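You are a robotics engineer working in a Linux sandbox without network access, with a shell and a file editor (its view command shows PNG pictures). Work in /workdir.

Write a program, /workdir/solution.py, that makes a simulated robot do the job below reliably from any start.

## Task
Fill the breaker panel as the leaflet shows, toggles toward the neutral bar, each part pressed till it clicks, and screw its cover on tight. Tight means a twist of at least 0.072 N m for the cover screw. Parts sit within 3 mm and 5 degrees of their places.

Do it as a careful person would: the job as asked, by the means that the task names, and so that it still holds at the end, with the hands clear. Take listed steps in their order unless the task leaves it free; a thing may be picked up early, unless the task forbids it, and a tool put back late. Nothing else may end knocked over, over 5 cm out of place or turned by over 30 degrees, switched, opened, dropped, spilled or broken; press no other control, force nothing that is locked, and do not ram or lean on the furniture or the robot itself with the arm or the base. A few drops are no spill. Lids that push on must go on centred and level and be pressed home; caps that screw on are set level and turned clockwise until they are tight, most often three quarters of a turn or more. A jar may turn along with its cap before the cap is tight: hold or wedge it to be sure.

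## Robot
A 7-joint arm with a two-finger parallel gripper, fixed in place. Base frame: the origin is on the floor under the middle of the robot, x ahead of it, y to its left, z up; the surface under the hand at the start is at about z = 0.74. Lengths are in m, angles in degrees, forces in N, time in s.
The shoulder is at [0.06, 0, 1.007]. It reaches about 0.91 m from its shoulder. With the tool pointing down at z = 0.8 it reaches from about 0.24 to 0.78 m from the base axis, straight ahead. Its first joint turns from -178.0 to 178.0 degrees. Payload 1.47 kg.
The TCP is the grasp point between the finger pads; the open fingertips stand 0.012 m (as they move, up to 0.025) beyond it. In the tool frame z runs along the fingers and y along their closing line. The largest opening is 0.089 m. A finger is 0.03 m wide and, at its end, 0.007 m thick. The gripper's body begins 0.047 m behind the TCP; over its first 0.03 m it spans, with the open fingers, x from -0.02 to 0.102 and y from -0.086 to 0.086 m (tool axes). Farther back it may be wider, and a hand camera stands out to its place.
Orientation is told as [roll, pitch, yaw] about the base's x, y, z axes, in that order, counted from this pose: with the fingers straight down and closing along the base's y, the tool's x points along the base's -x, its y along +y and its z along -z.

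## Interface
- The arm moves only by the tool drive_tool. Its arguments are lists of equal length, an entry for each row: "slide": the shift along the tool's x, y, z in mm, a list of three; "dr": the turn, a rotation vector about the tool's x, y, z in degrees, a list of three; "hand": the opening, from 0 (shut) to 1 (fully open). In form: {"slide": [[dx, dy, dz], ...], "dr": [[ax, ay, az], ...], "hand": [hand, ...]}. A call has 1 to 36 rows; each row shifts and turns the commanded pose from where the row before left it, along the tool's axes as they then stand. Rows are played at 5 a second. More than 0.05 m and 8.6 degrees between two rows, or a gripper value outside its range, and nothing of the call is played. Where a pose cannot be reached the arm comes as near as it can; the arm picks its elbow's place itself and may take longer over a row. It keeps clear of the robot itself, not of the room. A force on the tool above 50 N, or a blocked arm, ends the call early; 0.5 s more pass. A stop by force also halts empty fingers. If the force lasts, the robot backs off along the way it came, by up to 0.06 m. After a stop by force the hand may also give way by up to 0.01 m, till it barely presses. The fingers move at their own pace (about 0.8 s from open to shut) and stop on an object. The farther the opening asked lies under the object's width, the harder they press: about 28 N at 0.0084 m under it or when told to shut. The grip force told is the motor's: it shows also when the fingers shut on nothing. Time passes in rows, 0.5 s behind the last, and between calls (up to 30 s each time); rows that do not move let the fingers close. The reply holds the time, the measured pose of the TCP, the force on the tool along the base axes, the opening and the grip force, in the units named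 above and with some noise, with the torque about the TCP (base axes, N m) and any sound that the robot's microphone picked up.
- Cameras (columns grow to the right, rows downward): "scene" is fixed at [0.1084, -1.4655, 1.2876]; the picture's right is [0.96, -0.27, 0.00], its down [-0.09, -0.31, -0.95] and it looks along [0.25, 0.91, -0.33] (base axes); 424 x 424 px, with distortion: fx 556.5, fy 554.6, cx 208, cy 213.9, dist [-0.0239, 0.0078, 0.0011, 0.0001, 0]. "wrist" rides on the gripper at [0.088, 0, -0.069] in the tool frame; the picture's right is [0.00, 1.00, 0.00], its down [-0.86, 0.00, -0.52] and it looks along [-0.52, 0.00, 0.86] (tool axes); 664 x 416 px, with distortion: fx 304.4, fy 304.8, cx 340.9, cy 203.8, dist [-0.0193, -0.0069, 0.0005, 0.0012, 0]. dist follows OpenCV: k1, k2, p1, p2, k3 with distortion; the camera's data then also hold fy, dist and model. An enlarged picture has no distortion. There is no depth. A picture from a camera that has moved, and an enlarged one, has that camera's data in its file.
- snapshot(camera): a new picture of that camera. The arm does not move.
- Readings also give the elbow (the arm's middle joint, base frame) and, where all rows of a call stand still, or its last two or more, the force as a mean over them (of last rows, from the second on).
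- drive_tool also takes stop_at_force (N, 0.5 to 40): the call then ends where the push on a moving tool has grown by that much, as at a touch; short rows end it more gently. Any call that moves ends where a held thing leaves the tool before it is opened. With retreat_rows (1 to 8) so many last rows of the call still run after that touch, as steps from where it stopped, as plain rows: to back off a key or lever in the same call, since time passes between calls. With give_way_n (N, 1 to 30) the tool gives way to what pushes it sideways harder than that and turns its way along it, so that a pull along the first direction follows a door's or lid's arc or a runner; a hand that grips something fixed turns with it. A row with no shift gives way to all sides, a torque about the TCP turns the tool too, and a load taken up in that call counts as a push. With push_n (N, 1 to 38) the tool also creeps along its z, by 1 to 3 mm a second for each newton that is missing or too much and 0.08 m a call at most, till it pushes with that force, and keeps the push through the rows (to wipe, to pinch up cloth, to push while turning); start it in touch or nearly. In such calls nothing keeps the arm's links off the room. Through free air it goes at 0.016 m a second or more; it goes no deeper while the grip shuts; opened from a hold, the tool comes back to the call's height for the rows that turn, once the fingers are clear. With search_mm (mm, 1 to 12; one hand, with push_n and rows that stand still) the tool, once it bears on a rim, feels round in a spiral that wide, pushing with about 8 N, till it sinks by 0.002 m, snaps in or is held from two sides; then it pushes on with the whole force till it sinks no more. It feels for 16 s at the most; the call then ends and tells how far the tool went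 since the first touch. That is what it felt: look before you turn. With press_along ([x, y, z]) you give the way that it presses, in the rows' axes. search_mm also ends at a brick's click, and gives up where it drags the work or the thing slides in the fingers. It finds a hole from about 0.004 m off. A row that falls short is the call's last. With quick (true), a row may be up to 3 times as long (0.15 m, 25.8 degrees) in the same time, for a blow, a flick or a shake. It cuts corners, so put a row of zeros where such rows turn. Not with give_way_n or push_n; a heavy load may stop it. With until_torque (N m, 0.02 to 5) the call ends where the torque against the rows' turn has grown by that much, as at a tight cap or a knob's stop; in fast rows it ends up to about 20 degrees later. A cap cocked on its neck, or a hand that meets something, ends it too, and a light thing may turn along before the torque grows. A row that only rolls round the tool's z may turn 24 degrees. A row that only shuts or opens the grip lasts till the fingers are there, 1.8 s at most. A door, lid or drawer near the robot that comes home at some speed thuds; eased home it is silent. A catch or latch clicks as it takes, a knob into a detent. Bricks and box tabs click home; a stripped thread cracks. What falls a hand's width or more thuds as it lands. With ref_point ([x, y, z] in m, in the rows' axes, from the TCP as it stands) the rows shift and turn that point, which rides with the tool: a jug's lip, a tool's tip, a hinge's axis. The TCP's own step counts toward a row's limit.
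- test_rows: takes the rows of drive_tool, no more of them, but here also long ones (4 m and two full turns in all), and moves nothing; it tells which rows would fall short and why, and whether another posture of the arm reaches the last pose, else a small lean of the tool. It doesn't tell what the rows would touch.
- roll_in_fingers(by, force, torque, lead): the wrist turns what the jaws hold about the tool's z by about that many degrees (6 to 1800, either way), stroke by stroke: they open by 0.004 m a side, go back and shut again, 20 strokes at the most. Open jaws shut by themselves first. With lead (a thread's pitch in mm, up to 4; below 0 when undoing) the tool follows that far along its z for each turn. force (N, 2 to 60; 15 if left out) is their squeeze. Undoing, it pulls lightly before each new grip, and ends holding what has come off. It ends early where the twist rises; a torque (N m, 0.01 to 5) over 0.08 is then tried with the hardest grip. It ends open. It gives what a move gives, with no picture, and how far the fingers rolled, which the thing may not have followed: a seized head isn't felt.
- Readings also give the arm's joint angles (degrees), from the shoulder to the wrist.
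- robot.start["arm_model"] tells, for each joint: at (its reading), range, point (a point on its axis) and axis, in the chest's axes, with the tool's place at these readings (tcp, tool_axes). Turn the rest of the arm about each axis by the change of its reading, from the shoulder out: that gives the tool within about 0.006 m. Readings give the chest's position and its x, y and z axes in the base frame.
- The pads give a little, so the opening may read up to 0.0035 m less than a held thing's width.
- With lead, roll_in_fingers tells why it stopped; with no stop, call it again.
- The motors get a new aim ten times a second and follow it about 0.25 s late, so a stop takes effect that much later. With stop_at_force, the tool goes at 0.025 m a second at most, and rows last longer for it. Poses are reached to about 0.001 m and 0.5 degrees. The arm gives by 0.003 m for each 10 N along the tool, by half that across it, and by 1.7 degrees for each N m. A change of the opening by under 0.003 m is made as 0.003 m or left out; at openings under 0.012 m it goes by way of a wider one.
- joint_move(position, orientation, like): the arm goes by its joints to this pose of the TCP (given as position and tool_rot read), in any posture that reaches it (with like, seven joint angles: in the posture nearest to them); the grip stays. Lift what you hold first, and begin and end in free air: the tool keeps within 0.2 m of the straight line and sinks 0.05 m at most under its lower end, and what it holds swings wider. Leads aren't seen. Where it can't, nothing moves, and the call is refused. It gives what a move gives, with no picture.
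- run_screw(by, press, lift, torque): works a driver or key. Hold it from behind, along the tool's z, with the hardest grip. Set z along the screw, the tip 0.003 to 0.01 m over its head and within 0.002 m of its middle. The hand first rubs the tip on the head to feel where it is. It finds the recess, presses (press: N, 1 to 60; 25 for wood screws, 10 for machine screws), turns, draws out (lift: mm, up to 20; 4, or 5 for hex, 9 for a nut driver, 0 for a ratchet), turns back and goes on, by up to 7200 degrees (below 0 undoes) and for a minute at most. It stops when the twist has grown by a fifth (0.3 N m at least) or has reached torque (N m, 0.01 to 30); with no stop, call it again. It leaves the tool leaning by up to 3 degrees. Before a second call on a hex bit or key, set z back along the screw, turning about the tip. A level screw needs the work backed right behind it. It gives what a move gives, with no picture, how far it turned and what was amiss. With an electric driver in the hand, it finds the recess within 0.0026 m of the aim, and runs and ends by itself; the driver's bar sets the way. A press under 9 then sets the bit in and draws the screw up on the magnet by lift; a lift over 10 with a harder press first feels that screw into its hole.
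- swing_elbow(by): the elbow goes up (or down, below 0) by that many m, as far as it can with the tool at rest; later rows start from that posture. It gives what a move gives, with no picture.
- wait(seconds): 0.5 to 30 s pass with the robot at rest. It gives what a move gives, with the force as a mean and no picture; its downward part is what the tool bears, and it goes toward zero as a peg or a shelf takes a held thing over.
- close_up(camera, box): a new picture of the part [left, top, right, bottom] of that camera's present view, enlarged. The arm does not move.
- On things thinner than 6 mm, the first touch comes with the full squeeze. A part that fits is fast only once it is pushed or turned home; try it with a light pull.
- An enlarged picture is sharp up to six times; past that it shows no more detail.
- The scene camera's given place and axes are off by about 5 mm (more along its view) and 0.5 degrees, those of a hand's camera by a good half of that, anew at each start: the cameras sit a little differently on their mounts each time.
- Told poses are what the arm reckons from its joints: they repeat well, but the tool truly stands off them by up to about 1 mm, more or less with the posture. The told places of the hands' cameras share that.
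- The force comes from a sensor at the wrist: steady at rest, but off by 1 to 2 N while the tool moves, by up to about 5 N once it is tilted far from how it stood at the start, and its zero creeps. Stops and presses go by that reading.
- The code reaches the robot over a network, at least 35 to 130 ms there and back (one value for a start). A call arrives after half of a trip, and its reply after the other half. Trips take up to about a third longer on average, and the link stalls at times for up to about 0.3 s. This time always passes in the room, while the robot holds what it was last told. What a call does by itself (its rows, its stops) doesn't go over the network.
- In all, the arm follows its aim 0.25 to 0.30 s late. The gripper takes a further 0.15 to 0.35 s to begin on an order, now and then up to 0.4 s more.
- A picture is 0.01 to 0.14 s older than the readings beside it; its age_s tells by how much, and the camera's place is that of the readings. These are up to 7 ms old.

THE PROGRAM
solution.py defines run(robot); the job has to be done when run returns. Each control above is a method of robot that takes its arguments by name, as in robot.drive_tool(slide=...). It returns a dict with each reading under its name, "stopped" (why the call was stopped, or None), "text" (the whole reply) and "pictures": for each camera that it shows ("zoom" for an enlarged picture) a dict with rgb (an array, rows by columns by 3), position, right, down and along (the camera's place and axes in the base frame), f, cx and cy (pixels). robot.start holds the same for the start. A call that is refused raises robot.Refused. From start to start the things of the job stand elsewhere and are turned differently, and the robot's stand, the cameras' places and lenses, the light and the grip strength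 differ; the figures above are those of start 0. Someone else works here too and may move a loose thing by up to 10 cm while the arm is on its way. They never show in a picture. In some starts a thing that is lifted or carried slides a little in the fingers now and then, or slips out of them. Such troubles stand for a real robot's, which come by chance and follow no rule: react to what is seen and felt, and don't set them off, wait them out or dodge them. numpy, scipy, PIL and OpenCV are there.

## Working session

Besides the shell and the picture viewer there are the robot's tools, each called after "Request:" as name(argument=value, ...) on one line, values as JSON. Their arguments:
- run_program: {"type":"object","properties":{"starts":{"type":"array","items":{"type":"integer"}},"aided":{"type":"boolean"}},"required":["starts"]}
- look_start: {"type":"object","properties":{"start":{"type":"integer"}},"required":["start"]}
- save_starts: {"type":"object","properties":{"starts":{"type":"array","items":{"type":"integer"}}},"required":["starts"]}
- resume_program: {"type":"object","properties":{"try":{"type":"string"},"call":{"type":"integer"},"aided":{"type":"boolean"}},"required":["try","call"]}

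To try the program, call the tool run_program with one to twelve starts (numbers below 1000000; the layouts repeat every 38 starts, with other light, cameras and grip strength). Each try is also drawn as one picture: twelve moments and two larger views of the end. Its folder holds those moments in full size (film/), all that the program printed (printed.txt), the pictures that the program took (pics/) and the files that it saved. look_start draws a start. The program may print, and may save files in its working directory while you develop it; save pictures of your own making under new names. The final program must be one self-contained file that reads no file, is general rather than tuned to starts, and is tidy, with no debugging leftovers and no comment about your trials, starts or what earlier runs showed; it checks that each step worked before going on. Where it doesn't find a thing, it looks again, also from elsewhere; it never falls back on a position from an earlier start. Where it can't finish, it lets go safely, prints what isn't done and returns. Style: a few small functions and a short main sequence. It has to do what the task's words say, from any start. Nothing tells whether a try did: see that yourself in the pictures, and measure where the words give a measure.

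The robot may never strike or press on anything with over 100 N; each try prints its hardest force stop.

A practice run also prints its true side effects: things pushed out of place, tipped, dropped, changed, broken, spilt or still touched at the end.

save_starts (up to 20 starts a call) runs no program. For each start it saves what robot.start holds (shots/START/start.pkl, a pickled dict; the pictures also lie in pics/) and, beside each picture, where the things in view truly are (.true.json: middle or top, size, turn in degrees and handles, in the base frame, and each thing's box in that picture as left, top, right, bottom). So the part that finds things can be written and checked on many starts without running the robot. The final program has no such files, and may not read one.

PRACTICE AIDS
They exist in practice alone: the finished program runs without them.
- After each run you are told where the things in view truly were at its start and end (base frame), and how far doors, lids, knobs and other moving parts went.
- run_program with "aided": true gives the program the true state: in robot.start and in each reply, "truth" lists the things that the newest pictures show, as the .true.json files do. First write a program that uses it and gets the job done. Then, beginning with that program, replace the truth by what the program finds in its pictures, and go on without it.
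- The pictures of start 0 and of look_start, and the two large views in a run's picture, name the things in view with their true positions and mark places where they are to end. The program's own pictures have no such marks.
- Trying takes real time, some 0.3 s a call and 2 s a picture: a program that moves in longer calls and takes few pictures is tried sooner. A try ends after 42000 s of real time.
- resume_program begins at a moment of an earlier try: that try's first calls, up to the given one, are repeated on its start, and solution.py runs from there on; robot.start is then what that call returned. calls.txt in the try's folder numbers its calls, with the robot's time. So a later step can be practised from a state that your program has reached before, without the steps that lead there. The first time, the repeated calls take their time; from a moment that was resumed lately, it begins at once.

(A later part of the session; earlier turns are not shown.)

```bash
cd /workdir; cat src/cc_stray.py src/d_arm.py
```

```text
# ---------------------------------------------------------------- things that fell

TWINS = {BREAKER: [np.eye(4), turn(z=180)], BAR: KINDS["bar"].rests}


class Evidence:
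    """For every other pixel of a view: how high the known things stand, and what speaks for a light or a dark part."""

    def __init__(self, view, earlier, colour, known):
        self.view, pixels = view, np.mgrid[:view.size[1]:2, :view.size[0]:2][::-1].transpose(1, 2, 0)
        self.ground = view.ground(pixels, TABLE)
        self.relief = np.full(pixels.shape[:2], TABLE)
        for thing in known:
            mask, back = view.cover([thing])[::2, ::2], inv(thing.pose)
            if mask.any():
                share = thing.shape.screen(at(back, self.ground[mask]), at(back, view.eye))
                self.relief[mask] = np.maximum(self.relief[mask], TABLE + share * (view.eye[2] - TABLE))
        was = np.median(view.smooth, axis=(0, 1))
        if earlier:
            was = earlier.sample(earlier.smooth, earlier.pixels(view.ground(pixels, TABLE + 15)))
        rise = np.log((view.smooth[::2, ::2] + 25) / (was + 25))
        tones = {name: tone[::2, ::2] for name, tone in view.tones.items()}
        pale = ramp(rise[..., 2], 0.12, 0.3) * (tones["white"] + tones["wood"]) * (was.min(-1) > 0)
        light = pale if colour == "white" else tones[colour]
        dark = tones["dark"] * ramp(np.abs(rise).max(2), 0.15, 0.4)
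        self.free = view.free[::2, ::2] & ~view.cover([t for t in known if t.shape is not PANEL], 1)[::2, ::2]
        self.signs = np.stack([light - 0.7 * (1 - light), 0.2 * dark - 0.7 * (1 - tones["dark"])])
        self.signs = np.minimum(self.signs, self.free) * view.free[::2, ::2]

    def guesses(self, count, near, reach, rng):
        """Places near a spot that lie on the rays through pixels of the light part."""
        ground, relief = (values[self.signs[0] > 0.5] for values in (self.ground, self.relief))
        if not len(ground):
            return ground
        some = rng.integers(len(ground), size=count)
        share = (relief[some] - TABLE + rng.uniform(0, 80, count)) / (self.view.eye[2] - TABLE)
        places = ground[some] + share[:, None] * (self.view.eye - ground[some])
        return places[np.linalg.norm((places - near)[:, :2], axis=1) < reach]

    def support(self, points, normals, dark):
        """How far the view speaks for each of many surfaces."""
        cells = (self.view.pixels(points) / 2 + 0.5).astype(int)
        inside = np.clip(cells, 0, np.array(self.relief.shape[::-1]) - 1)
        column, row = inside[..., 0], inside[..., 1]
        rays = self.view.eye - points
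        facing = np.maximum(np.einsum("tpk,tpk->tp", normals, rays), 0) / np.linalg.norm(rays, axis=2)
        shown = (cells == inside).all(2) & (points[..., 2] > self.relief[row, column] - 2)
        return (self.signs[dark, row, column] * facing * shown).mean(1)


def likeliest_poses(evidences, shape, middles, rng):
    """Tries many ways for a shape to lie round the middles, and betters the best of them; gives poses and their support."""
    places, normals, dark = shape.skin

    def support(middles, turns):
        axes = turns.as_matrix().transpose(0, 2, 1)
        points = places @ axes + middles[:, None]
        return 4 * np.mean([e.support(points, normals @ axes, dark) for e in evidences], axis=0)

    turns = Rotation.random(len(middles), rng)
    if shape is COVER:
        turns = Rotation.from_euler("zxy", rng.uniform(-1, 1, (len(middles), 3)) * [180, 25, 25], degrees=True)
    scores = support(middles, turns)
    for count, spread in zip(np.geomspace(300, 4, 24).astype(int), np.geomspace(0.25, 0.025, 24)):
        best = np.argsort(-scores)[:count].repeat(900 // count)
        noise = rng.normal(0, spread, (len(best), 6)) * (np.arange(len(best)) % (900 // count) > 0)[:, None]
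        middles, turns = middles[best] + 0.6 * shape.radius * noise[:, :3], Rotation.from_rotvec(noise[:, 3:]) * turns[best]
        scores = support(middles, turns)
        fittest = scores.reshape(count, -1).argmax(1) + np.arange(count) * (900 // count)
        middles, turns, scores = middles[fittest], turns[fittest], scores[fittest]
    return [(shift(*middle) @ turn(*rotation) @ shift(*-shape.middle), score)
            for middle, rotation, score in zip(middles, turns.as_rotvec(degrees=True), scores)]


def fallen(views, earlier, kind, known, near, reach):
    """A thing of a kind within reach of a spot, however it lies; or None. The earlier views show the place without it."""
    shape, colour, _ = KINDS[kind]
    rng, evidences = np.random.default_rng(0), [Evidence(v, old, colour, known) for v, old in zip(views, earlier)]
    best, most, spans = None, 1.35, np.array([6, 3, 1.5, 1]) * (1 + (shape is COVER))
    for wider in (1, 1, 1.7, 1.7):
        middles = np.vstack([e.guesses(6000 // len(views), near, wider * reach, rng) for e in evidences])
        for pose, support in likeliest_poses(evidences, shape, middles, rng) if len(middles) > 300 else []:
            for twin in TWINS.get(shape, UPRIGHT):
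                thing = Thing(kind, shape, pose @ twin, stray=True)
                quality = fit(thing, views, (5, 5, 5, 8, 8, 8), known, spans)
                if support + 2 * quality > most and clearance(thing, known) > -6:
                    best, most = thing, support + 2 * quality
        if most > 1.9:
            break
    return best


# ---------------------------------------------------------------- the arm

class Kinematics:
    """The arm's joints, from the model that the robot tells."""

    def __init__(self, start):
        model = start["arm_model"]
        chest = shift(*np.multiply(start["chest position"], 1000))
        chest[:3, :3] = np.transpose(start["chest axes"])
        self.zero = np.radians(model["at"])
        self.low, self.high = np.radians(model["range"]).T + [[0.06], [-0.06]]
        self.points = at(chest, np.multiply(model["point"], 1000))
        self.axes = np.array([unit(chest[:3, :3] @ axis) for axis in model["axis"]])
        self.tool = chest @ frame(np.multiply(model["tcp"], 1000), *model["tool_axes"][1:])

    def forward(self, joints):
        """The tool's pose, and a point and the direction of each joint's axis."""
        T, points, axes = np.eye(4), np.zeros((7, 3)), np.zeros((7, 3))
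        for i, change in enumerate(joints - self.zero):
            points[i], axes[i] = at(T, self.points[i]), T[:3, :3] @ self.axes[i]
            T[:3, :3] = T[:3, :3] @ cv2.Rodrigues(self.axes[i] * change)[0]
            T[:3, 3] = points[i] - T[:3, :3] @ self.points[i]
        return T @ self.tool, points, axes

    def wrist(self, joints):
        return Thing("wrist", WRIST, shift(*self.forward(joints)[1][5]))

    def follow(self, goal, joints, relax=0):
        """The joint angles near the given ones that reach the goal, or None."""
        rest = joints
        for step in range(relax + 20):
            T, points, axes = self.forward(joints)
            error = np.r_[(goal - T)[:3, 3] / 250, cv2.Rodrigues(goal[:3, :3] @ T[:3, :3].T)[0].ravel()]
            if step >= relax and np.abs(error).max() < 1e-3:
                return joints
            J = np.vstack([cross(axes, T[:3, 3] - points).T / 250, axes.T])
            back = J.T @ inv(J @ J.T + (2e-4 + 0.02 * error @ error) * np.eye(6))
            change = back @ error + (step < relax) * 0.4 * (np.eye(7) - back @ J) @ (rest - joints)
            joints = np.clip(joints + change / max(1, 2 * np.abs(change).max()), self.low, self.high)
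        return None

    def posture(self, goal):
        """Joint angles that reach the goal with the elbow up, or None."""
        wrist = at(goal, [0, 0, -247]) - self.points[0]
        if np.linalg.norm(wrist) > 720:
            return None
        swing = np.arctan2(wrist[1], wrist[0])
        side = np.array([-np.sin(swing), np.cos(swing), 0])
        roll = np.arctan2(-goal[:3, 0] @ side, -goal[:3, 1] @ side)
        for last in (roll, -roll) if abs(roll) > 2.2 else (roll,):
            joints = self.follow(goal, np.array([swing, 0, 0, 1.7, 0, 1.6, np.clip(last, -2.8, 2.8)]), relax=6)
            if joints is not None:
                return joints
        return None

    def ways_up(self, joints):
        """Ever longer series of postures that take the hand up and away from where a posture has it."""
        pose, shoulder = self.forward(joints)[0], self.points[0]
        way = shoulder + 450 * unit((pose[:3, 3] - shoulder) * [1, 1, 0]) + 100 * UP - pose[:3, 3]
        raised = [self.follow(shift(*share * way) @ pose, joints) for share in (0.2, 0.5)]
        raised = [posture for posture in raised if posture is not None]
        tucked = np.array([joints[0], -0.3, 0, 1.5, 0, 1.8, joints[6]])
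        return [[]] + [[posture] for posture in raised] + [raised[-1:] + [tucked]]


def rows_through(start, poses):
    """The rows of drive_tool that lead through the poses, and the pose where they end."""
    rows = {"slide": [], "dr": []}
    for goal in poses:
        step = inv(start) @ goal
        rows["slide"].append(step[:3, 3].round(1).tolist())
        rows["dr"].append(rotvec(step).round(1).tolist())
        start = start @ shift(*rows["slide"][-1]) @ turn(*rows["dr"][-1])
    return rows, start


class Arm:
    """The robot's moves; aim is the commanded pose, pose the measured one, load a held thing in the tool frame."""

    def __init__(self, robot):
        self.robot, self.kinematics, self.load = robot, Kinematics(robot.start), None
        self.read(robot.start)
        self.aim, self.opening = self.pose, self.width

    def read(self, reply):
        self.pose = shift(*np.multiply(reply["position"], 1000))
        self.pose[:3, :3] = Rotation.from_euler("xyz", reply["tool_rot"], degrees=True).as_matrix() @ DOWN[:3, :3]
        self.width, self.joints = 1000 * reply["grip_width"], np.radians(reply["joint angles"])
        self.force, self.moment = np.array(reply.get("mean force", reply["force"])), np.array(reply["moment"])
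        self.stopped, self.text = reply["stopped"], reply["text"]
        if self.load and (self.width < 3 or "left the tool" in self.text):
            lost, self.load, self.aim = self.load, None, self.pose
            raise Trouble(f"the {lost.kind} part has slipped out")

    def drive(self, poses, **options):
        """Goes through the poses, a row for each; tells why it was stopped, if it was."""
        for first in range(0, len(poses), 36):
            rows, self.aim = rows_through(self.aim, poses[first:first + 36])
            hand = [min(1.0, self.opening / 89)] * len(rows["dr"])
            self.read(self.robot.drive_tool(**rows, hand=hand, **options))
            if self.stopped:
                self.aim = self.pose
                break
        return self.stopped

    def move(self, goal, step=30.0, **options):
        return self.drive(between(self.aim, goal, step), **options)

    def reaches(self, poses):
        """Whether the robot finds that it gets through the poses."""
        rows, _ = rows_through(self.aim, poses[::-(len(poses) // 36 + 1)][::-1])
        return "every row is in reach" in self.robot.test_rows(**rows, hand=[0] * len(rows["dr"]))

    def grip(self, opening):
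        self.opening = opening
        self.drive([self.aim] * 2)

    def jump(self, joints, splits=3):
        """Goes to a posture by the joints, in parts if the robot refuses the whole; tells whether it got there."""
        goal = self.kinematics.forward(joints)[0]
        angles = Rotation.from_matrix((goal @ DOWN)[:3, :3]).as_euler("xyz", degrees=True)
        try:
            self.read(self.robot.joint_move(position=(goal[:3, 3] / 1000).tolist(), orientation=angles.tolist(),
                                            like=np.degrees(joints).tolist()))
        except self.robot.Refused:
            return splits > 0 and self.jump((self.joints + joints) / 2, splits - 1) and self.jump(joints, splits - 1)
        self.aim = goal
        return self.arrived()

    def arrived(self):
        there = not self.stopped and np.hypot(*gap(self.pose, self.aim)) < 6
        if not there:
            self.aim = self.pose
        if self.stopped:
            raise Trouble(f"the arm was stopped: {self.stopped}")
        return there

    def movers(self, pose):
        return [hand_at(pose, self.width)] + ([self.load.moved(pose)] if self.load else [])

    def room(self, joints, obstacles):
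        """The least gap that the hand, its load and the wrist keep in a posture."""
        movers = self.movers(self.kinematics.forward(joints)[0]) + [self.kinematics.wrist(joints)]
        return min(clearance(mover, obstacles) for mover in movers)

    def copes(self, poses, obstacles):
        """Whether the arm gets through the poses from the posture that it has, with its wrist clear."""
        joints = self.joints
        for pose in poses:
            joints = self.kinematics.follow(pose, joints)
            if joints is None or clearance(self.kinematics.wrist(joints), obstacles) < 10:
                return False
        return True

    def way_is_clear(self, stops, obstacles):
        margin = min(15.0, self.room(stops[0], obstacles) - 2, self.room(stops[-1], obstacles) - 2)
        for first, last in zip(stops, stops[1:]):
            count = 2 + int(np.abs(last - first) @ [20, 20, 10, 15, 8, 8, 4])
            if any(self.room(joints, obstacles) < margin for joints in np.linspace(first, last, count)[1:]):
                return False
        return True

    def swing(self, joints, obstacles):
        """Goes to a posture by the joints, on the lowest way that is clear; tells whether it got there."""
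        ways = itertools.product(*[enumerate(self.kinematics.ways_up(end)) for end in (self.joints, joints)])
        for (_, up), (_, down) in sorted(ways, key=lambda way: way[0][0] + way[1][0]):
            stops = up + down[::-1] + [joints]
            if self.way_is_clear([self.joints] + stops, obstacles):
                return all(self.jump(stop) for stop in stops)
        return False

    def raised(self, pose, level):
        """The tool's pose straight over a pose, with all that it moves that far over the table at least."""
        return shift(z=max(0, TABLE + level - min(mover.lowest for mover in self.movers(pose)))) @ pose

    def low_ways(self, goal):
        """Level ways from over where the tool is to over the goal, the lowest and shortest first."""
        short = (heading(goal[:3, 1]) - heading(self.aim[:3, 1]) + 180) % 360 - 180
        for level, spin in itertools.product((40, 70, 100, 140, 300), (short, short - np.copysign(360, short))):
            first, last = self.raised(self.aim, level), self.raised(goal, level)
            way = last[:3, 3] - first[:3, 3]
            for before, after in ((0, 1), (0, 0), (1, 0)):
                begin, end = shift(*before * way) @ first, shift(*-after * way) @ last
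                yield [first] + between(first, begin, 30) + between(begin, end, 30, spin) + between(end, last, 30)

    def glide(self, goals, obstacles):
        """Goes by rows to over the first of the goals, on a way from which it gets to all; tells whether it did."""
        for way in self.low_ways(goals[0]):
            movers = (mover for pose in way for mover in self.movers(pose))
            if (all(clearance(mover, obstacles, 12) >= 12 for mover in movers)
                    and self.copes(way + goals, obstacles) and self.reaches(way + goals)):
                self.drive(between(self.aim, way[0], 15) + way)
                return self.arrived() and self.copes(goals, obstacles)
        return False

    def travel(self, joints, obstacles):
        """Takes the tool to where a posture has it."""
        if self.swing(joints, obstacles):
            return
        goal = self.kinematics.forward(joints)[0]
        if self.glide([goal], obstacles):
            self.move(goal)
            return
        self.glide([frame(self.raised(self.aim, 150)[:3, 3], self.aim[:3, 1], -UP)], obstacles)
        if not self.swing(joints, obstacles):
            raise Trouble("no clear way for the arm")
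```

```bash
cd /workdir; cat src/e_bench.py
```

```text
# ---------------------------------------------------------------- looking

STAND = Thing("stand", Shape([cuboid((-200, 150), 130, (0, 750)), cuboid((-30, 150), 90, (750, 1060))]), np.eye(4))


class Bench:
    """The arm, its camera, and all that is known to be on the table."""

    def __init__(self, robot):
        self.robot, self.arm, self.fix = robot, Arm(robot), np.eye(4)
        self.lens = robot.start["pictures"]["wrist"]
        self.mounts = [inv(self.arm.pose) @ told_pose(self.lens)]
        self.panel, self.before, self.table, self.fixed, self.loose = None, None, None, [STAND], []
        self.wanted, self.surveys, self.taken_at = ["cover", *LEAFLET_ORDER, "bar"], 0, None

    @property
    def mount(self):
        """The camera's told pose in the tool frame."""
        return np.mean(self.mounts, axis=0)

    def obstacles(self, but=None):
        return [thing for thing in self.fixed + self.loose if thing is not but]

    @contextlib.contextmanager
    def without(self, thing):
        loose, self.loose = self.loose, [other for other in self.loose if other is not thing]
        try:
            yield
        finally:
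            self.loose = loose

    def hover(self, pose, away):
        """Goes to the place away from a pose, in a posture from which the arm gets to the pose."""
        kinematics = self.arm.kinematics
        joints = kinematics.posture(pose)
        joints = None if joints is None else kinematics.follow(away(pose), joints)
        if joints is None:
            raise Trouble("the place is out of reach")
        self.arm.travel(joints, self.obstacles())

    def picture(self, target=None, half=None):
        """A picture of all that lies within half of the target, or of the whole view."""
        size = np.array(self.lens["rgb"].shape[1::-1])
        low, high = np.zeros(2), size
        if target is not None:
            seen = at(inv(self.arm.pose @ self.mount @ self.fix), target)
            middle = self.lens["f"] * seen[:2] / seen[2] + [self.lens["cx"], self.lens["cy"]]
            span = size * np.clip(self.lens["f"] * half / seen[2] / size[1], 0.08, 0.5)
            low = np.clip(middle - span, 0, size - 2 * span)
            high = low + 2 * span
        picture = self.robot.close_up(camera="wrist", box=np.r_[low, high].round().astype(int).tolist())["pictures"]["zoom"]
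        self.mounts.append(inv(self.arm.pose) @ told_pose(picture))
        return View(picture, self.fix, hand_at(told_pose(picture) @ inv(self.mount), self.arm.width))

    def viewpoints(self, target, distance, bearing, lean):
        """Tool poses that see the target in the free part of the picture, the best first.

        The camera sits on the side of the hand that bearing gives and looks down, leaning by lean toward the hand.
        """
        outward = turn(z=heading(target - self.arm.kinematics.points[0]))
        sight = self.mount @ turn(x=13) @ shift(z=distance)
        options = itertools.product((0, 12, -12, 24, 36, 48), (0, 20, -20, 45, -45, 90, -90, 180))
        for tilt, spin in sorted(options, key=lambda option: 2 * abs(option[0]) + abs(option[1])):
            axes = outward @ turn(y=-tilt) @ inv(outward) @ turn(z=bearing + spin) @ turn(y=lean)
            yield shift(*target) @ axes @ frame([0, 0, 0], [-1, 0, 0], -UP) @ inv(sight)

    def look(self, target, half, distance, bearing=None, lean=0, aside=(0, 0, 0)):
        """Takes the camera over the target, or that far aside of it, for a picture of it."""
        bearing = heading(self.arm.pose[:3, 0]) if bearing is None else bearing
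        for pose in (pose for more in (1, 1.2, 1.5) for pose in self.viewpoints(target + aside, more * distance, bearing, lean)):
            joints = self.arm.kinematics.posture(pose)
            if joints is not None and self.arm.room(joints, self.obstacles()) > 25:
                self.arm.travel(joints, self.obstacles())
                return self.picture(target, half)
        raise Trouble("no place to look from")

    def look_twice(self, target, half, distance, lean=20):
        """Two pictures of the target from different sides."""
        outward = heading(target - self.arm.kinematics.points[0])
        side = np.copysign(50, np.cross(turn(z=outward)[:3, 0], self.arm.pose[:3, 0])[2])
        return [self.look(target, half, distance, outward + angle, lean) for angle in (side, -side)]

    def look_round(self, target, half, distance):
        """Three pictures of the target from all round."""
        outward = heading(target - self.arm.kinematics.points[0])
        return [self.look(target, half, distance, outward + angle, lean) for angle, lean in ((75, 22), (0, -15), (-75, 22))]


def panel_views(bench):
    """Pictures of the panel from all round, always from the same places."""
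    pose = bench.panel.pose
    bench.arm.grip(89)
    return [bench.look(at(pose, [0, 0, 20]), 125, distance, heading(pose[:3, 0]) + side, lean, aside * pose[:3, 1])
            for side, distance, lean, aside in ((90, 230, 28, 0), (0, 250, 0, 110), (0, 250, 0, -110),
                                                (0, 250, -22, 0), (-90, 330, -12, 0), (-90, 230, 28, 0))]


def find_panel(bench):
    """Finds the panel, and learns the camera's true place from several views of it."""
    pose = panel_in(bench.picture())
    for bearing in (0, -45, 45):
        if pose is None:
            pose = panel_in(bench.look(at(turn(z=bearing), [520, 0, TABLE]), 400, 480, bearing))
    if pose is None:
        raise Trouble("the panel is not in sight")
    panel = bench.panel = Thing("panel", PANEL, pose)
    behind = Thing("leaflet", Shape([cuboid((200, 500), 330, (0, 280))]), pose)
    bench.fixed = [STAND, panel, behind]
    bench.before = panel_views(bench)
    if calibrate(panel, bench.before) > 0.8:
        raise Trouble("the views of the panel do not agree")
    view = bench.look(at(pose, [200, 20, 30]), 190, 400, heading(pose[:3, 0]), -20)
    bench.fixed[2] = leaflet_in(view, panel) or behind


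def inspect(bench, old):
    """Looks closely at a loose thing; gives it as it lies now, or None."""
    others, reach = bench.obstacles(old), old.shape.radius + 60
    if old.shape is SCREW:
        views = (bench.look_round if old.stray else bench.look_twice)(old.middle, 45, 170)
        return screw_near(views, old, bench.panel, bench.fixed)
    view = bench.look(old.middle, reach, 110 + 1.3 * reach)
    thing = spot([view], old.kind, others, bench.table, near=old.middle)
    if thing and old.shape is BAR:
        thing = rolled_by_studs(view, thing, others)
    if thing and edge_quality([view], thing, others) > 0.6:
        return thing
    views = bench.look_round(old.middle, reach, 110 + 1.3 * reach)
    return fallen(views, [None] * 3, old.kind, others, old.middle, reach / 2)


def find_strays(bench, views, kinds):
    """Looks for missing parts in and on the panel, and wherever the views show something like them."""
    close, middle = panel_views(bench), at(bench.panel.pose, PANEL.middle)
    if "cover" not in bench.wanted:
        bench.loose += screws_on(close, bench.before, bench.panel, LID, bench.fixed)
    for kind in kinds:
        thing = fallen(close, bench.before, kind, bench.obstacles(), middle, 100 + KINDS[kind].shape.radius)
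        rough = not thing and spot(views, kind, bench.obstacles(), bench.table, least=0.7)
        bench.loose += filter(None, [inspect(bench, rough) if rough else thing])


def survey(bench):
    """Looks over the whole table, each time from other places, and notes what lies where."""
    pose, (far, aside) = bench.panel.pose, ((140, 0), (170, 50), (110, -50))[bench.surveys % 3]
    bench.surveys += 1
    bench.arm.grip(0)
    views = [bench.look(at(pose, [x, y + aside, 10]), 150, 420, heading(pose[:3, 0]))
             for x, y in ((-120, 350), (far, 350), (far, -30), (-120, -30), (-120, -410), (far, -410))]
    bench.table, bench.loose, missing = bench.table or table_in(views, bench.panel), [], []
    for kind in bench.wanted:
        thing = spot(views, kind, bench.obstacles(), bench.table)
        (bench.loose if thing else missing).append(thing or kind)
    if missing or not bench.wanted:
        find_strays(bench, views, missing)
    bench.loose += clutter_in(views, bench.panel, bench.obstacles(), bench.table)
    bench.loose += screws_in(views, bench.panel, bench.obstacles(), bench.table)
```

```bash
cd /workdir; cat src/f_handling.py
```

```text
# ---------------------------------------------------------------- taking and putting down

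PLAY, HOVER, STEEPEST = 12.0, 75.0, 77.0
Grip = collections.namedtuple("Grip", "pose width flaw play", defaults=[PLAY])
SIGHT = unit([-88, 0, 85])


def pinches(middle, across, width, depths, sides=(0,), angles=range(0, 360, 15), rolls=(0, 180), flaw=0):
    """Tool poses in a thing's frame that close across it; the first depth and the first side are the best."""
    axes = frame(middle, across, -UP if across[2] == 0 else [1, 0, 0])
    return [Grip(axes @ turn(y=angle) @ turn(z=roll) @ shift(side, 0, depth - tip_reach(width)), width,
                 flaw + abs(depth - depths[0]) + abs(side - sides[0]) / 2)
            for depth, side, angle, roll in itertools.product(depths, sides, angles, rolls)]


# The grips by which the parts are fitted.
FITTING = {BAR: pinches([0, 0, 0], [1, 0, 0], 12, [0], angles=[0]),
           **dict.fromkeys([BREAKER, BLANK], pinches([0, 0, 53], [1, 0, 0], 38, [7], [5], angles=[0], rolls=[180])),
           COVER: pinches([HANDLE, 0, 12], [1, 0, 0], 12, [3], angles=[0]),
           SCREW: pinches([0, 0, 0], [0, 1, 0], 9, [3], [12.5], angles=[-80], rolls=[180])}


def is_sound(shape, grip):
    """Whether both pads bear on the thing, and nothing else of the hand comes near it."""
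    hand, tip = hand_shape(grip.width + 6), tip_reach(grip.width)
    for side in (1 - grip.width / 2, grip.width / 2 - 1):
        pad = [[x, side, tip - back] for x in range(-14, 15, 2) for back in range(1, 30, 2)]
        if 4 * np.sum(shape.distance(at(grip.pose, pad)) < 0) < 45:
            return False
    return min(shape.distance(at(grip.pose, hand.points)).min(),
               hand.distance(at(inv(grip.pose), shape.points)).min()) > 1.4


def screw_grips():
    """Pinches of a lying screw's head, also slantwise: the screw turns to fit as the fingers shut."""
    upright = pinches([0, 0, 0], [0, 1, 0], 9, (3, 1.5, 0, -1.2, -2.2), (0, 7, -7, 12, -12), range(-45, 46, 15))
    for spin, lean, grip in itertools.product((0, 25, -25, 50, -50, 75, -75), (0, 12, -12, 24, -24), upright):
        pose = inv(LYING) @ turn(z=spin) @ turn(x=lean) @ grip.pose
        for play in (6, 12, 20, 28):
            if hand_shape(9 + play).distance(at(inv(pose), SCREW.corners)).min() > 2.5:
                yield Grip(pose, 9, 4 * grip.flaw + abs(spin) / 4 + abs(lean) / 2, play)
                break


@functools.lru_cache(maxsize=None)
def grips_for(shape):
    """All the ways to hold a thing of that shape."""
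    if shape is COVER:
        grips = (pinches([HANDLE, 0, 12], [1, 0, 0], 12, (6, 2, -2, -5), (0, 8, -8))
                 + pinches([HANDLE, 0, 12], [0, 1, 0], 48, (6, 2, -2, -5), (0, 6, -6), flaw=10))
    elif shape is SCREW:
        return list(screw_grips())
    elif shape is BAR:
        shape = Shape(BAR.solids[:1])
        grips = [grip._replace(flaw=grip.flaw + 20 * (grip.pose[1, :3] @ SIGHT) ** 8)
                 for y in (0, 15, -15, 30, -30) for across, width in (([1, 0, 0], 12), ([0, 0, 1], 16))
                 for grip in pinches([0, y, 0], across, width, (3, -1, -5, -9), flaw=abs(y) / 5)]
    else:
        grips = (pinches([0, 0, 26], [1, 0, 0], 72, (7, 2, -2, -6), (0, 7, -7))
                 + pinches([0, 0, 53], [1, 0, 0], 38, (6, 1, -3, -7), (0, 5, -5, 10, -10), flaw=15)
                 + pinches([12, 0, 30], [0, 0, 1], 60, (7, 2, -2, -6), (0, 6, -6, 12, -12), flaw=20))
        for x, z in ((0, 50), (22, 25), (-22, 25), (0, 15)):
            grips += pinches([x, 0, z], [0, 1, 0], 24, (8, 0), flaw=25)
    grips = [grip for grip in grips if is_sound(shape, grip)]
    return grips + [grip._replace(flaw=grip.flaw + 30, play=6) for grip in grips]


def slant(pose):
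    """How far the tool is tilted from straight down."""
    return np.degrees(np.arccos(np.clip(-pose[2, 2], -1, 1)))


def backed_off(pose):
    return pose @ shift(z=-HOVER)


def lifted(pose):
    return shift(z=HOVER) @ pose


def has_access(bench, place, grip, obstacles, margin):
    """Whether the hand can work by a grip on a thing at a place, with the ways to it from behind and above free."""
    pose, kinematics = place @ grip.pose, bench.arm.kinematics
    shut = hand_at(pose, grip.width)
    if shut.lowest < TABLE + 1.4 or clearance(shut, obstacles, margin, table=False) < margin:
        return False
    ways = between(backed_off(pose), pose, 19)[::-1] + between(pose, lifted(pose), 25)
    if any(clearance(hand_at(stop, grip.width + grip.play), obstacles, margin, table=False) < margin for stop in ways):
        return False
    joints = kinematics.posture(pose)
    return (joints is not None and clearance(kinematics.wrist(joints), obstacles) > 15
            and all(kinematics.follow(stop, joints) is not None
                    for stop in (backed_off(pose), lifted(pose), shift(z=-8) @ pose)))


def usable(bench, thing, grips, rest, margin):
    """The grips, the best first, by which a thing can be taken as it lies and be put down as rest lies."""
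    slants = np.array([[slant(lying.pose @ grip.pose) for lying in (thing, rest)] for grip in grips])
    for n in np.argsort([grip.flaw for grip in grips] + (slants ** 2).sum(1) / 200):
        if (slants[n].max() < STEEPEST and hand_at(rest.pose @ grips[n].pose, grips[n].width).lowest > TABLE + 1.4
                and has_access(bench, thing.pose, grips[n], bench.obstacles(thing), margin)):
            yield grips[n]


def free_places(bench, thing):
    """Open places on the table: roomy, near, away from the table's edge and not beyond the panel, if may be."""
    places = Chart(shift(z=TABLE + 2), (150, 700), (-600, 600), 20).points.reshape(-1, 3)
    room = np.min([other.shape.distance(at(inv(other.pose), places)) for other in bench.obstacles(thing)], 0)
    edge = inset(bench.table, places)
    reach = np.linalg.norm((places - bench.arm.kinematics.points[0])[:, :2], axis=1)
    back = inv(bench.panel.pose)
    beyond = PANEL.screen(at(back, places), at(back, [*thing.middle[:2], TABLE + 2])) > 0
    cost = (np.abs(reach - 450) / 6 + np.linalg.norm(places - thing.middle, axis=1) / 15
            - np.minimum(room, 90) - np.minimum(edge, 150) / 2 + 40 * beyond)
    cost[np.minimum(room, edge) < thing.shape.radius + 5] = np.inf
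    for _ in range(8):
        if np.isfinite(cost.min()):
            place = places[cost.argmin()]
            cost[np.linalg.norm(places - place, axis=1) < 60] = np.inf
            yield place - 2 * UP


def stagings(bench, thing, grip, rest):
    """Where a thing held by a grip can be put down turned by rest."""
    for place in free_places(bench, thing):
        outward = unit((place - bench.arm.kinematics.points[0]) * [1, 1, 0])
        staged = [resting(thing.kind, turn(z=angle) @ rest, place) for angle in range(0, 360, 30)]
        for goal in sorted(staged, key=lambda goal: -outward @ (goal.pose @ grip.pose)[:3, :3] @ [1, 0, 3]):
            if has_access(bench, goal.pose, grip._replace(play=PLAY), bench.obstacles(thing), 10):
                yield goal


def next_rests(thing):
    """How a thing is to be put down next on its way to standing upright."""
    if thing.shape is BAR and abs(thing.pose[2, 1]) < 0.5 and thing.pose[2, 2] < 0.5:
        return ON_SIDE
    return UPRIGHT


def ways_on(bench, thing, margin):
    """Grips that bring a thing nearer to its place, each with the rest that follows (None for the place)."""
    if thing.stray and thing.shape is not COVER:
        return
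    if thing.pose[2, 2] > 0.5 or thing.shape is SCREW:
        yield from ((grip, None) for grip in usable(bench, thing, FITTING[thing.shape], thing, margin))
        return
    yield from ways_over(bench, thing, next_rests(thing), margin)


def ways_over(bench, thing, rests, margin):
    """The best few grips that take a thing over into each of the rests."""
    for rest in rests:
        after = resting(thing.kind, rest, TABLE * UP)
        for grip in itertools.islice(usable(bench, thing, grips_for(thing.shape), after, margin), 6):
            yield grip, rest


def ways_out(thing, obstacles):
    """Level shifts of a thing, those first that are not blocked and end where there is most room round it."""
    probes = np.vstack([ring(thing.shape.radius + more, 10) for more in (3, 12, 22, 32)]) + thing.middle

    def merit(way):
        block = min(clearance(thing.moved(shift(*way * share + 2 * UP)), obstacles, 0) for share in np.arange(1, 9) / 8)
        free = np.min([other.shape.distance(at(inv(other.pose), probes + way)) for other in obstacles], 0) > 1
        return free.sum() + 8 * block - np.linalg.norm(way) / 10

    return sorted(np.vstack([ring(length, 0) for length in (18, 30, 50, 80)]), key=merit, reverse=True)[:12]


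def drags(bench, thing):
    """Ways to draw a thing into the open with a fingertip on its top: the finger's grip and the shift."""
    others, centre = bench.obstacles(thing), np.zeros(3) if thing.shape is SCREW else thing.shape.middle
    rise = 200 * thing.shape.screen(centre[None], centre + 200 * thing.pose[2, :3])[0]
    top = shift(*at(thing.pose, centre) + rise * UP)
    grips = [Grip(turn(z=spin) @ DOWN @ turn(x=lean) @ shift(side, finger * (width / 2 + 3.5), -tip_reach(width)), width, 0, 0)
             for lean in (0, 10, -10, 20, -20) for side in (0, 8, -8)
             for width, finger in ((0, 0), (50, 1), (50, -1), (80, 1), (80, -1))
             for spin in heading(bench.panel.pose[:3, 0]) + np.arange(0, 360, 15)]
    grips = [grip for grip in grips if clearance(hand_at(top @ grip.pose, grip.width), others, 1) >= 1]
    for way, grip in itertools.product(ways_out(thing, others), grips):
        if all(has_access(bench, shift(*way * share) @ top, grip, others, 1) for share in (1, 0.7, 0.4, 0.2, 0)):
            yield top @ grip.pose, grip.width, way


def drag(bench, thing):
    arm = bench.arm
    for pose, width, way in itertools.islice(drags(bench, thing), 1):
        arm.grip(width)
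        bench.hover(pose, lifted)
        if arm.move(shift(z=6) @ pose, 5, stop_at_force=4) or arm.move(shift(z=-4) @ pose, 1, stop_at_force=3):
            arm.move(shift(z=-1.2) @ arm.aim)
            arm.move(shift(*way) @ arm.aim, 3, stop_at_force=15)
        arm.move(lifted(arm.aim), 10)


def next_move(bench, thing):
    """The grip to take a thing by, and where to put it down if it can't go to its place yet."""
    aside = sorted(KINDS[thing.kind].rests, key=lambda rest: -rest[2, :3] @ thing.pose[2, :3])
    margins = (1.2,) if thing.shape is SCREW else (5, 1.2)
    for grip, rest in itertools.chain(ways_on(bench, thing, 5), ways_on(bench, thing, 1.5),
                                      *[ways_over(bench, thing, aside, margin) for margin in margins]):
        if rest is None:
            return grip, None
        for goal in itertools.islice(stagings(bench, thing, grip, rest), 24):
            with bench.without(thing):
                if any(ways_on(bench, goal, 5)):
                    return grip, goal
    drag(bench, thing)
    raise Trouble(f"the {thing.kind} part could not be gripped where it lay")


def locate(bench, known, kind):
    """The handiest of the known parts of a kind, as it lies now; strays come first."""
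    if kind != "screw":
        known.sort(key=lambda thing: np.linalg.norm(thing.middle[:2]) - 1000 * thing.pose[2, 2])
    for old in sorted(known, key=lambda thing: not thing.stray)[:None if kind == "screw" else 1]:
        thing = old if old.stray and kind != "screw" else inspect(bench, old)
        bench.loose.remove(old)
        if thing:
            bench.loose.append(thing)
            return thing
    raise Trouble(f"no {kind} part is in sight")


def take(bench, thing, grip):
    """Checks a thing's place from just behind the grip, and grips it."""
    arm, others = bench.arm, bench.obstacles(thing)
    arm.grip(grip.width + grip.play)
    bench.hover(thing.pose @ grip.pose, backed_off)
    view = bench.picture(thing.middle, thing.shape.radius + 10)
    slack = 1.5 if thing.shape is SCREW else 4
    if not thing.stray and refit(thing, [view], (slack, slack, 0, 0, 0, 3), others) < 0.45:
        raise Trouble(f"the {thing.kind} part is not where it was")
    pose = thing.pose @ grip.pose
    if arm.move(shift(z=2 * (thing.shape is SCREW)) @ pose, 5, stop_at_force=5):
        raise Trouble(f"something is in the way to the {thing.kind} part")
    if thing.shape is SCREW:
        arm.move(shift(z=-5) @ pose, 1, stop_at_force=2)
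    arm.grip(0)
    if abs(arm.width - grip.width) > (5.5 if thing.stray else 3):
        raise Trouble(f"the fingers missed the {thing.kind} part")
    bench.loose.remove(thing)
    arm.load, bench.taken_at = Thing(thing.kind, thing.shape, inv(grip.pose)), pose


def carry(bench, goal):
    """Takes the load over its goal."""
    arm = bench.arm
    pose = goal @ inv(arm.load.pose)
    if not arm.glide([pose, backed_off(pose)], bench.obstacles()):
        arm.move(lifted(arm.aim), 15)
        bench.hover(pose, lifted)


def check_load(bench):
    """Sees how the load sits in the fingers; gives that view."""
    arm = bench.arm
    view = bench.picture(at(arm.pose, arm.load.middle), arm.load.shape.radius + 25)
    held = arm.load.moved(view.hand.pose)
    slack = (0, 0.3, 2.1, 0, 2, 0) if held.shape is SCREW else (4, 1, 4, 0, 6, 0)
    if refit(held, [view], slack, axes=view.hand.pose) < 0.55:
        raise Trouble(f"the {held.kind} part has shifted in the fingers")
    arm.load = held.moved(inv(view.hand.pose))
    return view


def release(bench, things, play=PLAY):
    """Opens the fingers, notes the load among the things, and backs off."""
    arm = bench.arm
    things.append(arm.load.moved(arm.pose))
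    arm.load = None
    arm.grip(arm.width + play)
    arm.move(backed_off(arm.aim), 15)
    return things[-1]


def put(bench, goal):
    """Sets the load down on the table."""
    arm = bench.arm
    carry(bench, goal.pose)
    if goal.shape is not SCREW:
        check_load(bench)
    pose = goal.pose @ inv(arm.load.pose)
    if arm.move(shift(z=10) @ pose, 5, stop_at_force=5):
        raise Trouble(f"something is in the way of the {goal.kind} part")
    arm.move(shift(z=-3) @ pose, 1, stop_at_force=2.5)
    thing = release(bench, bench.loose)
    thing.pose = goal.pose
    return thing


def fetch(bench, kind):
    """Gets a part into the hand as it is to be fitted, by way of the table as often as that takes."""
    thing = locate(bench, [thing for thing in bench.loose if thing.kind == kind], kind)
    for _ in range(5):
        grip, goal = next_move(bench, thing)
        take(bench, thing, grip)
        if goal is None:
            return
        unsure, thing = thing.stray or thing.shape is SCREW, put(bench, goal)
        if unsure:
            thing = locate(bench, [thing], kind)
    raise Trouble(f"the {kind} part does not come upright")


def recover(bench):
    """Puts a load back where it was taken, and gets the hand clear."""
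    arm = bench.arm
    if arm.load:
        arm.move(lifted(arm.aim), 10)
        bench.hover(bench.taken_at, lifted)
        arm.move(shift(z=-3) @ bench.taken_at, 3, stop_at_force=3)
        release(bench, bench.loose)
    elif arm.pose[2, 3] < TABLE + 110:
        arm.grip(min(89, arm.width + PLAY))
        arm.move(backed_off(arm.aim), 10)
```

```bash
cd /workdir; cat src/g_job.py; cat dev/debug.py dev/full.py dev/m8.py
```

```text
# ---------------------------------------------------------------- the job

ATTEMPTS = 10


def line_up(bench, place, marks=PANEL):
    """The tool's pose that puts the load at a place in the panel, as one picture of it and the marks shows."""
    arm, seen = bench.arm, Thing("panel", marks, bench.panel.pose)
    view = check_load(bench)
    others = [thing for thing in bench.fixed if marks is PANEL or thing.shape is COVER] + [arm.load.moved(arm.pose)]
    if fit(seen, [view], (0.5, 0.5, 0, 0, 0, 0.1), others, spans=(1.5, 0.8)) > 0.5:
        bench.panel.pose = seen.pose
    return bench.panel.pose @ place @ inv(arm.load.pose)


def press(arm, seat):
    """Presses down toward a seat step by step, yielding sideways; tells whether it clicked."""
    arm.drive([shift(z=10) @ seat] * 2 + [shift(z=6) @ seat])
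    for _ in range(14):
        stopped = arm.move(shift(*0.3 * arm.force[:2] * (arm.force[2] > 3), -4) @ arm.aim)
        if "snap" in arm.text:
            arm.move(arm.pose)
            return True
        if stopped or (arm.force[2] > 10 and arm.pose[2, 3] > seat[2, 3] + 3.5):
            break
    return False


def press_home(bench, place, aside=0):
    """Lowers the load, that far aside at first, and presses it into its place till it clicks."""
    arm, kind = bench.arm, bench.arm.load.kind
    beside = shift(0, aside, 14) @ place
    carry(bench, bench.panel.pose @ beside)
    if arm.move(line_up(bench, beside), 5, stop_at_force=5):
        raise Trouble(f"something is in the way of the {kind} part")
    for x, y in ((0, 0), (0.9, -0.5), (-0.9, -0.5), (0, -1.3), (0, 0.9), (1.5, 0), (-1.5, 0), (0, 0)):
        seat = line_up(bench, shift(x, y) @ place)
        if press(arm, seat):
            bench.wanted.remove(kind)
            release(bench, bench.fixed).pose = bench.panel.pose @ place
            return
        arm.move(shift(z=14) @ seat, 10)
    raise Trouble(f"the {kind} part did not click")


def clear_box(bench):
    """Takes any screw that lies in the box out onto the table."""
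    for _ in range(4):
        bench.before = panel_views(bench)
        specks = screws_on(bench.before, [None] * 6, bench.panel, SOCKET, [bench.panel])
        screw = next(filter(None, (inspect(bench, speck) for speck in specks)), None)
        if screw is None:
            return
        bench.loose.append(screw)
        grip, goal = next_move(bench, screw)
        take(bench, screw, grip)
        put(bench, goal)
    raise Trouble("the box does not get empty")


def fit_bar(bench):
    fetch(bench, "bar")
    press_home(bench, shift(TROUGH, 0, 28))


def fit_breaker(bench, kind, y):
    fetch(bench, kind)
    press_home(bench, shift(0, y, SOCKET), aside=-3)


def fit_cover(bench):
    """Lowers the cover over the breakers till it lies on the rim."""
    arm, place = bench.arm, shift(z=RIM)
    fetch(bench, "cover")
    carry(bench, bench.panel.pose @ place)
    arm.move(shift(z=22) @ line_up(bench, place, ROW), 4, stop_at_force=5)
    for _ in range(5):
        seat = line_up(bench, place, ROW)
        arm.drive([shift(z=20) @ seat] * 2)
        arm.move(shift(z=-5) @ seat, 1.5, stop_at_force=8)
        if arm.pose[2, 3] < seat[2, 3] + 5:
            bench.wanted.remove("cover")
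            release(bench, bench.fixed, play=6).pose = bench.panel.pose @ place
            bench.before = panel_views(bench)
            return
        arm.move(shift(z=22) @ seat, 4)
    raise Trouble("the cover does not go over the breakers")


def sink(arm, seat):
    """Feels round for a hole with the load's tip; tells whether it went in."""
    rings = [ring(radius, 0, n=n) for radius, n in ((0, 1), (0.9, 6), (1.7, 12))]
    for offset in np.vstack(rings):
        arm.drive([shift(*offset + 11 * UP) @ seat] * 2)
        arm.move(shift(*offset - 2 * UP) @ seat, 1, stop_at_force=2.5)
        if arm.pose[2, 3] < seat[2, 3] + 2.5:
            return True
        arm.move(shift(*offset + 11 * UP) @ seat)
    return False


def head_height(bench, y):
    """How far the head of the screw in the hole at y stands off the cover; None if no screw stands there."""
    screw = Thing("screw", SCREW, bench.panel.pose @ shift(0, y, LID + 4.5))
    views = bench.look_twice(screw.pose[:3, 3], 25, 150, 30)
    if refit(screw, views, (1, 1, 2.5, 0, 0, 0), bench.fixed) < 0.8:
        return None
    x, off, z = at(inv(bench.panel.pose), screw.pose[:3, 3]) - [0, y, LID + 2]
    return z if np.hypot(x, off) < 2.5 and z < 8 else None


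def set_screw(bench, y):
    """Stands a screw in the hole at y."""
    arm = bench.arm
    fetch(bench, "screw")
    places = [shift(0, y, LID + 7) @ turn(z=angle - np.sign(y) * 90) for angle in (0, 20, -20, 40, -40)]
    place = next((place for place in places if has_access(
        bench, bench.panel.pose @ place, FITTING[SCREW][0], bench.obstacles(), 1)), places[0])
    carry(bench, bench.panel.pose @ place)
    arm.move(shift(z=15) @ line_up(bench, place, ROW), 5, stop_at_force=4)
    if not sink(arm, line_up(bench, place, ROW)):
        raise Trouble("the screw does not go into its hole")
    release(bench, [], play=6)
    if head_height(bench, y) is None:
        raise Trouble("the screw does not stand in its hole")


def stroke(arm, centre, aside, swing, torque):
    """Turns a head clockwise, held that far aside of the pads' middle; tells whether it stood the torque."""
    def arc(angle):
        return [pose @ shift(aside) for pose in between(arm.aim @ shift(-aside), spun(centre, angle))]

    arm.drive(arc(swing))
    arm.grip(0)
    if abs(arm.width - 9) > 2:
        raise Trouble("the fingers missed the screw's head")
    stopped = arm.drive(arc(-swing), until_torque=torque)
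    held = "torque grew" in (stopped or "") and abs(arm.width - 9) < 2
    arm.grip(15)
    if not stopped:
        arm.drive(arc(0))
    return held


def straddle(bench, y):
    """Sets the fingertips on the cover round the screw at y; gives the pose that centres them, and x's outward sign."""
    arm, hole = bench.arm, bench.panel.pose @ shift(0, y, LID + tip_reach(9))
    side = np.sign(hole[:2, 1] @ hole[:2, 3])
    centre, outward = hole @ turn(z=90 * side) @ turn(x=180), side * np.sign(y)
    beside = centre @ shift(11 * outward)
    arm.grip(15)
    bench.hover(beside, backed_off)
    if arm.move(shift(z=4) @ beside, 4, stop_at_force=4):
        raise Trouble("something is in the way to the screw")
    arm.move(shift(z=-4) @ beside, 1, stop_at_force=2)
    centre[2, 3] = arm.pose[2, 3]
    return centre, outward


def tighten(bench, y):
    """Runs the screw at y down in long strokes that pass beside the breakers, and tightens it in short ones."""
    arm = bench.arm
    if head_height(bench, y) is None:
        set_screw(bench, y)
    centre, outward = straddle(bench, y)
    for _ in range(40):
        if stroke(arm, centre, 11 * outward, 49, 0.07):
            arm.move(centre @ shift(11 * outward))
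            if any(stroke(arm, centre, 3 * outward, 15, 0.1) for _ in range(3)):
                break
    else:
        raise Trouble("the screw does not get tight")
    arm.move(backed_off(arm.aim), 10)
    if (head_height(bench, y) or 0) > 2.5:
        raise Trouble("the screw's head does not lie on the cover")


def begin(bench):
    find_panel(bench)
    survey(bench)


def persist(bench, step, *arguments):
    """Does a step; after each trouble it gets the hand clear, looks at the table anew and tries again."""
    for attempt in range(ATTEMPTS):
        try:
            if attempt and bench.table:
                recover(bench)
                survey(bench)
            step(bench, *arguments)
            return True
        except (Trouble, bench.robot.Refused) as trouble:
            print(f"Trouble: {trouble}.")
    return False


def withdraw(bench):
    """Sets down what is held and takes the hand up."""
    for _ in range(2):
        with contextlib.suppress(Trouble, bench.robot.Refused):
            recover(bench)
            bench.arm.move(bench.arm.raised(bench.arm.aim, 150), 10, stop_at_force=10)
            return


STEPS = [("looking round", begin), ("clearing the box", clear_box), ("the neutral bar", fit_bar),
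         *[(f"part {n + 1} of the row", fit_breaker, LEAFLET_ORDER[n], y) for n, y in enumerate(SLOTS)],
         ("the cover", fit_cover),
         ("setting the left screw", set_screw, POST), ("setting the right screw", set_screw, -POST),
         ("tightening the left screw", tighten, POST), ("tightening the right screw", tighten, -POST)]


def run(robot):
    bench, left = Bench(robot), list(STEPS)
    while left and persist(bench, *left[0][1:]):
        left.pop(0)
    withdraw(bench)
    print("Not done: " + "; ".join(step[0] for step in left) if left else "The panel is filled and closed.")

# ======== dev only
import pickle, time, sys, glob, traceback
class Rec:
    def __init__(s,r): s.r=r; s.start=r.start; s.Refused=r.Refused; s.n=0; s.clock=0; s.log=open('log.txt','w'); s.views=[]
    def __getattr__(s,name):
        f=getattr(s.r,name)
        def g(**k):
            try: r=f(**k)
            except s.Refused as e: s.log.write(f'   refused {name} {str(e)[:80]}\n'); raise
            if name=='test_rows':
                s.n+=1
                if 'every row is in reach' not in r: s.log.write(f'   test_rows {r["text"][18:30]} {r["text"].split("(")[1][:32]}\n')
                return r
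            s.n+=1; s.clock=r.get('clock',s.clock); s.last=r
            if 'position' in r:
                ex=[l[:170 if 'limit' in l else 60] for l in r['text'].split('\n') if not l.startswith(('stops so far','hardest press','clock','position','tool_rot','force','mean force','moment','grip_','joint','elbow','chest'))]
                o={a:b for a,b in k.items() if a not in('slide','dr','hand','position','orientation','like')}
                s.log.write(f"  {s.n} {s.clock} {name[:5]}{len(k.get('hand',[]))} {o or ''} {np.round(np.multiply(r['position'],1000),1).tolist()} {r['tool_rot']} F{r.get('mean force',r['force'])} M{r['moment']} w{r['grip_width']*1000:.1f} J{[round(j) for j in r['joint angles']]} {ex or ''}\n"); s.log.flush()
            return r
        return g
R=None
def log(*a):
    t=' '.join(str(np.round(x,2).tolist()) if isinstance(x,(np.ndarray,float,np.floating)) else str(x) for x in a); R.log.write(f'[{R.n} {R.clock}] {t}\n'); R.log.flush()
def six(T): return np.r_[T[:3,3],rotvec(T)].round(1)
_pic=Bench.picture
def picture(s,*a,**k):
    v=_pic(s,*a,**k); v.n=R.n; cv2.imwrite(f'v{R.n:04d}.png',v.rgb.astype(np.uint8)[:,:,::-1])
    R.views.append(dict(n=R.n,told=v.told,f=v.f,centre=v.centre,hand=v.hand.pose,w=s.arm.width,fix=s.fix.copy(),who='<'.join(f.name for f in traceback.extract_stack()[-2:-7:-1] if f.name not in('g','<listcomp>')),things=freeze(s.fixed+s.loose),load=freeze([s.arm.load] if s.arm.load else []),table=freeze([s.table] if s.table else []),fits=[]))
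    pickle.dump(R.views,open('views.pkl','wb')); return v
Bench.picture=picture
def freeze(ts): return [(x.kind,x.pose.copy(),None if x.shape is PANEL or (x.kind in KINDS and x.shape is KINDS[x.kind].shape) else [o.corners for o in x.shape.solids]) for x in ts]
def thaw(ts): return [Thing(k,Shape([Solid(x) for x in c]) if c else PANEL if k=='panel' else KINDS[k].shape,P) for k,P,c in ts]
def fitlog(_fit):
  def fit(thing,views,slack,*a,**k):
    P=thing.pose.copy(); q=_fit(thing,views,slack,*a,**k); who=sys._getframe(1).f_code.co_name
    if who not in('spot','fallen','calibrate','leaflet_in','refit','screw_near'):
        A=k.get('axes'); A=np.eye(4) if A is None else A; C=shift(*at(P,thing.shape.middle)); C[:3,:3]=A[:3,:3]
        log('fit',who,thing.kind,'q',float(q),six(inv(C)@thing.pose@inv(P)@C)); R.views[-1]['fits'].append(('row' if thing.shape is ROW else thing.kind,P,thing.pose.copy(),q)); pickle.dump(R.views,open('views.pkl','wb'))
    return q
  return fit
fit=fitlog(fit); refit=fitlog(refit)
_glide=Arm.glide
def glide(s,*a):
    t=time.process_time(); r=_glide(s,*a); log('glide',r,'cpu',time.process_time()-t); return r
Arm.glide=glide
def traced(name):
    f=globals()[name]
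    def g(*a,**k):
        t=time.process_time()
        try: r=f(*a,**k)
        except Trouble as e: log(name,'TROUBLE',e); raise
        if name=='next_move': log(name,a[1].kind,a[1].middle.round(),'w',r[0].width,'play',r[0].play,'flaw',r[0].flaw,'slant',slant(a[1].pose@r[0].pose),*(('->',slant(r[1].pose@r[0].pose),r[1].middle.round()) if r[1] else ()),'cpu',time.process_time()-t)
        elif name=='locate': log(name,r.kind,r.middle.round(1),'up',r.pose[2,:3].round(1),'stray'*r.stray)
        elif name=='fallen': log(name,a[2],*((r.middle.round(),r.pose[2,:3].round(1),edge_quality(a[0],r,a[3])) if r else [None]),'cpu',time.process_time()-t)
        elif name=='screws_on': log(name,[at(inv(a[2].pose),x.middle).round().tolist() for x in r])
        elif name=='screw_near': log(name,*((at(inv(a[2].pose),r.pose[:3,3]),r.pose[2,2],edge_quality(a[0],r,a[3])) if r else [None]))
        elif name=='drag': log('dragged cpu',time.process_time()-t)
        elif name=='press': log(name,r,'aim-off',(inv(a[1])@a[0].pose)[:3,3])
        elif name=='survey': log(name,[(x.kind,*x.middle[:2].round().astype(int).tolist()) for x in a[0].loose],'cpu',time.process_time()-t)
        elif name=='calibrate': log(name,r,six(a[0].pose))
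        return r
    globals()[name]=g
for name in ('next_move','locate','survey','calibrate','take','put','press_home','recover','fit_cover','set_screw','tighten','fallen','screws_on','screw_near','press','clear_box','drag'): traced(name)
def checkpoint(b,tag):
    pickle.dump(dict(n=R.n,fix=b.fix,mounts=b.mounts,mount=b.mount,lens={k:v for k,v in b.lens.items()},fixed=freeze(b.fixed),loose=freeze(b.loose),table=freeze([b.table]),wanted=b.wanted,aim=b.arm.aim,opening=b.arm.opening,pose=b.arm.pose,kin=b.arm.kinematics.__dict__,last={k:v for k,v in R.last.items() if k!='pictures'},arm={k:getattr(b.arm,k) for k in('pose','width','joints','force','moment','stopped','text')}),open(f'ck_{tag}.pkl','wb')); log('CHECKPOINT',tag)
def restore(robot,path):
    d=pickle.load(open(path,'rb')); b=Bench.__new__(Bench); a=b.arm=Arm.__new__(Arm); a.robot=b.robot=robot; a.kinematics=Kinematics.__new__(Kinematics); a.kinematics.__dict__=d['kin']; a.load=None
    a.__dict__.update(d['arm']); a.aim=d['aim']; a.opening=d['opening']; b.fix=d['fix']; b.mounts=d.get('mounts',[d['mount']]); b.lens=d['lens']; b.fixed=thaw(d['fixed']); b.loose=thaw(d['loose']); b.table=thaw(d['table'])[0]; b.panel=b.fixed[1]; b.wanted=d['wanted']; b.surveys=1; R.n=d['n']
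    return b
_run=run
def run(robot):
    global R; R=Rec(robot)
    _persist=persist
    def logged(b,step,*a):
        log('STEP',step.__name__,*a); return _persist(b,step,*a)
    globals()['persist']=logged
    try: _run(R)
    except Exception: log('CRASH',traceback.format_exc()); raise
    log('END')
def drop_screw(b,rng):
    arm=b.arm; fetch(b,'screw')
    spot_=at(b.panel.pose,[*rng.uniform([-100,-105],[50,105]),75])
    pose=frame(spot_,arm.aim[:3,1],-UP)
    arm.move(arm.raised(arm.aim,110),15); b.hover(pose,lifted); arm.move(pose@shift(z=25),8,stop_at_force=4)
    arm.load=None; arm.grip(20); arm.move(lifted(arm.aim)); log('DROP',at(inv(b.panel.pose),spot_))
def run(robot):
    global R; R=robot=Rec(robot)
    b=Bench(robot); begin(b); seed=int(abs(robot.start['position'][1]*1e4+b.panel.pose[0,3]*100)); rng=np.random.default_rng(seed)
    for k in range(5):
        if not persist(b,clear_box): break
        if k<4 and not persist(b,drop_screw,rng): break
    withdraw(b)
ATTEMPTS=3
```

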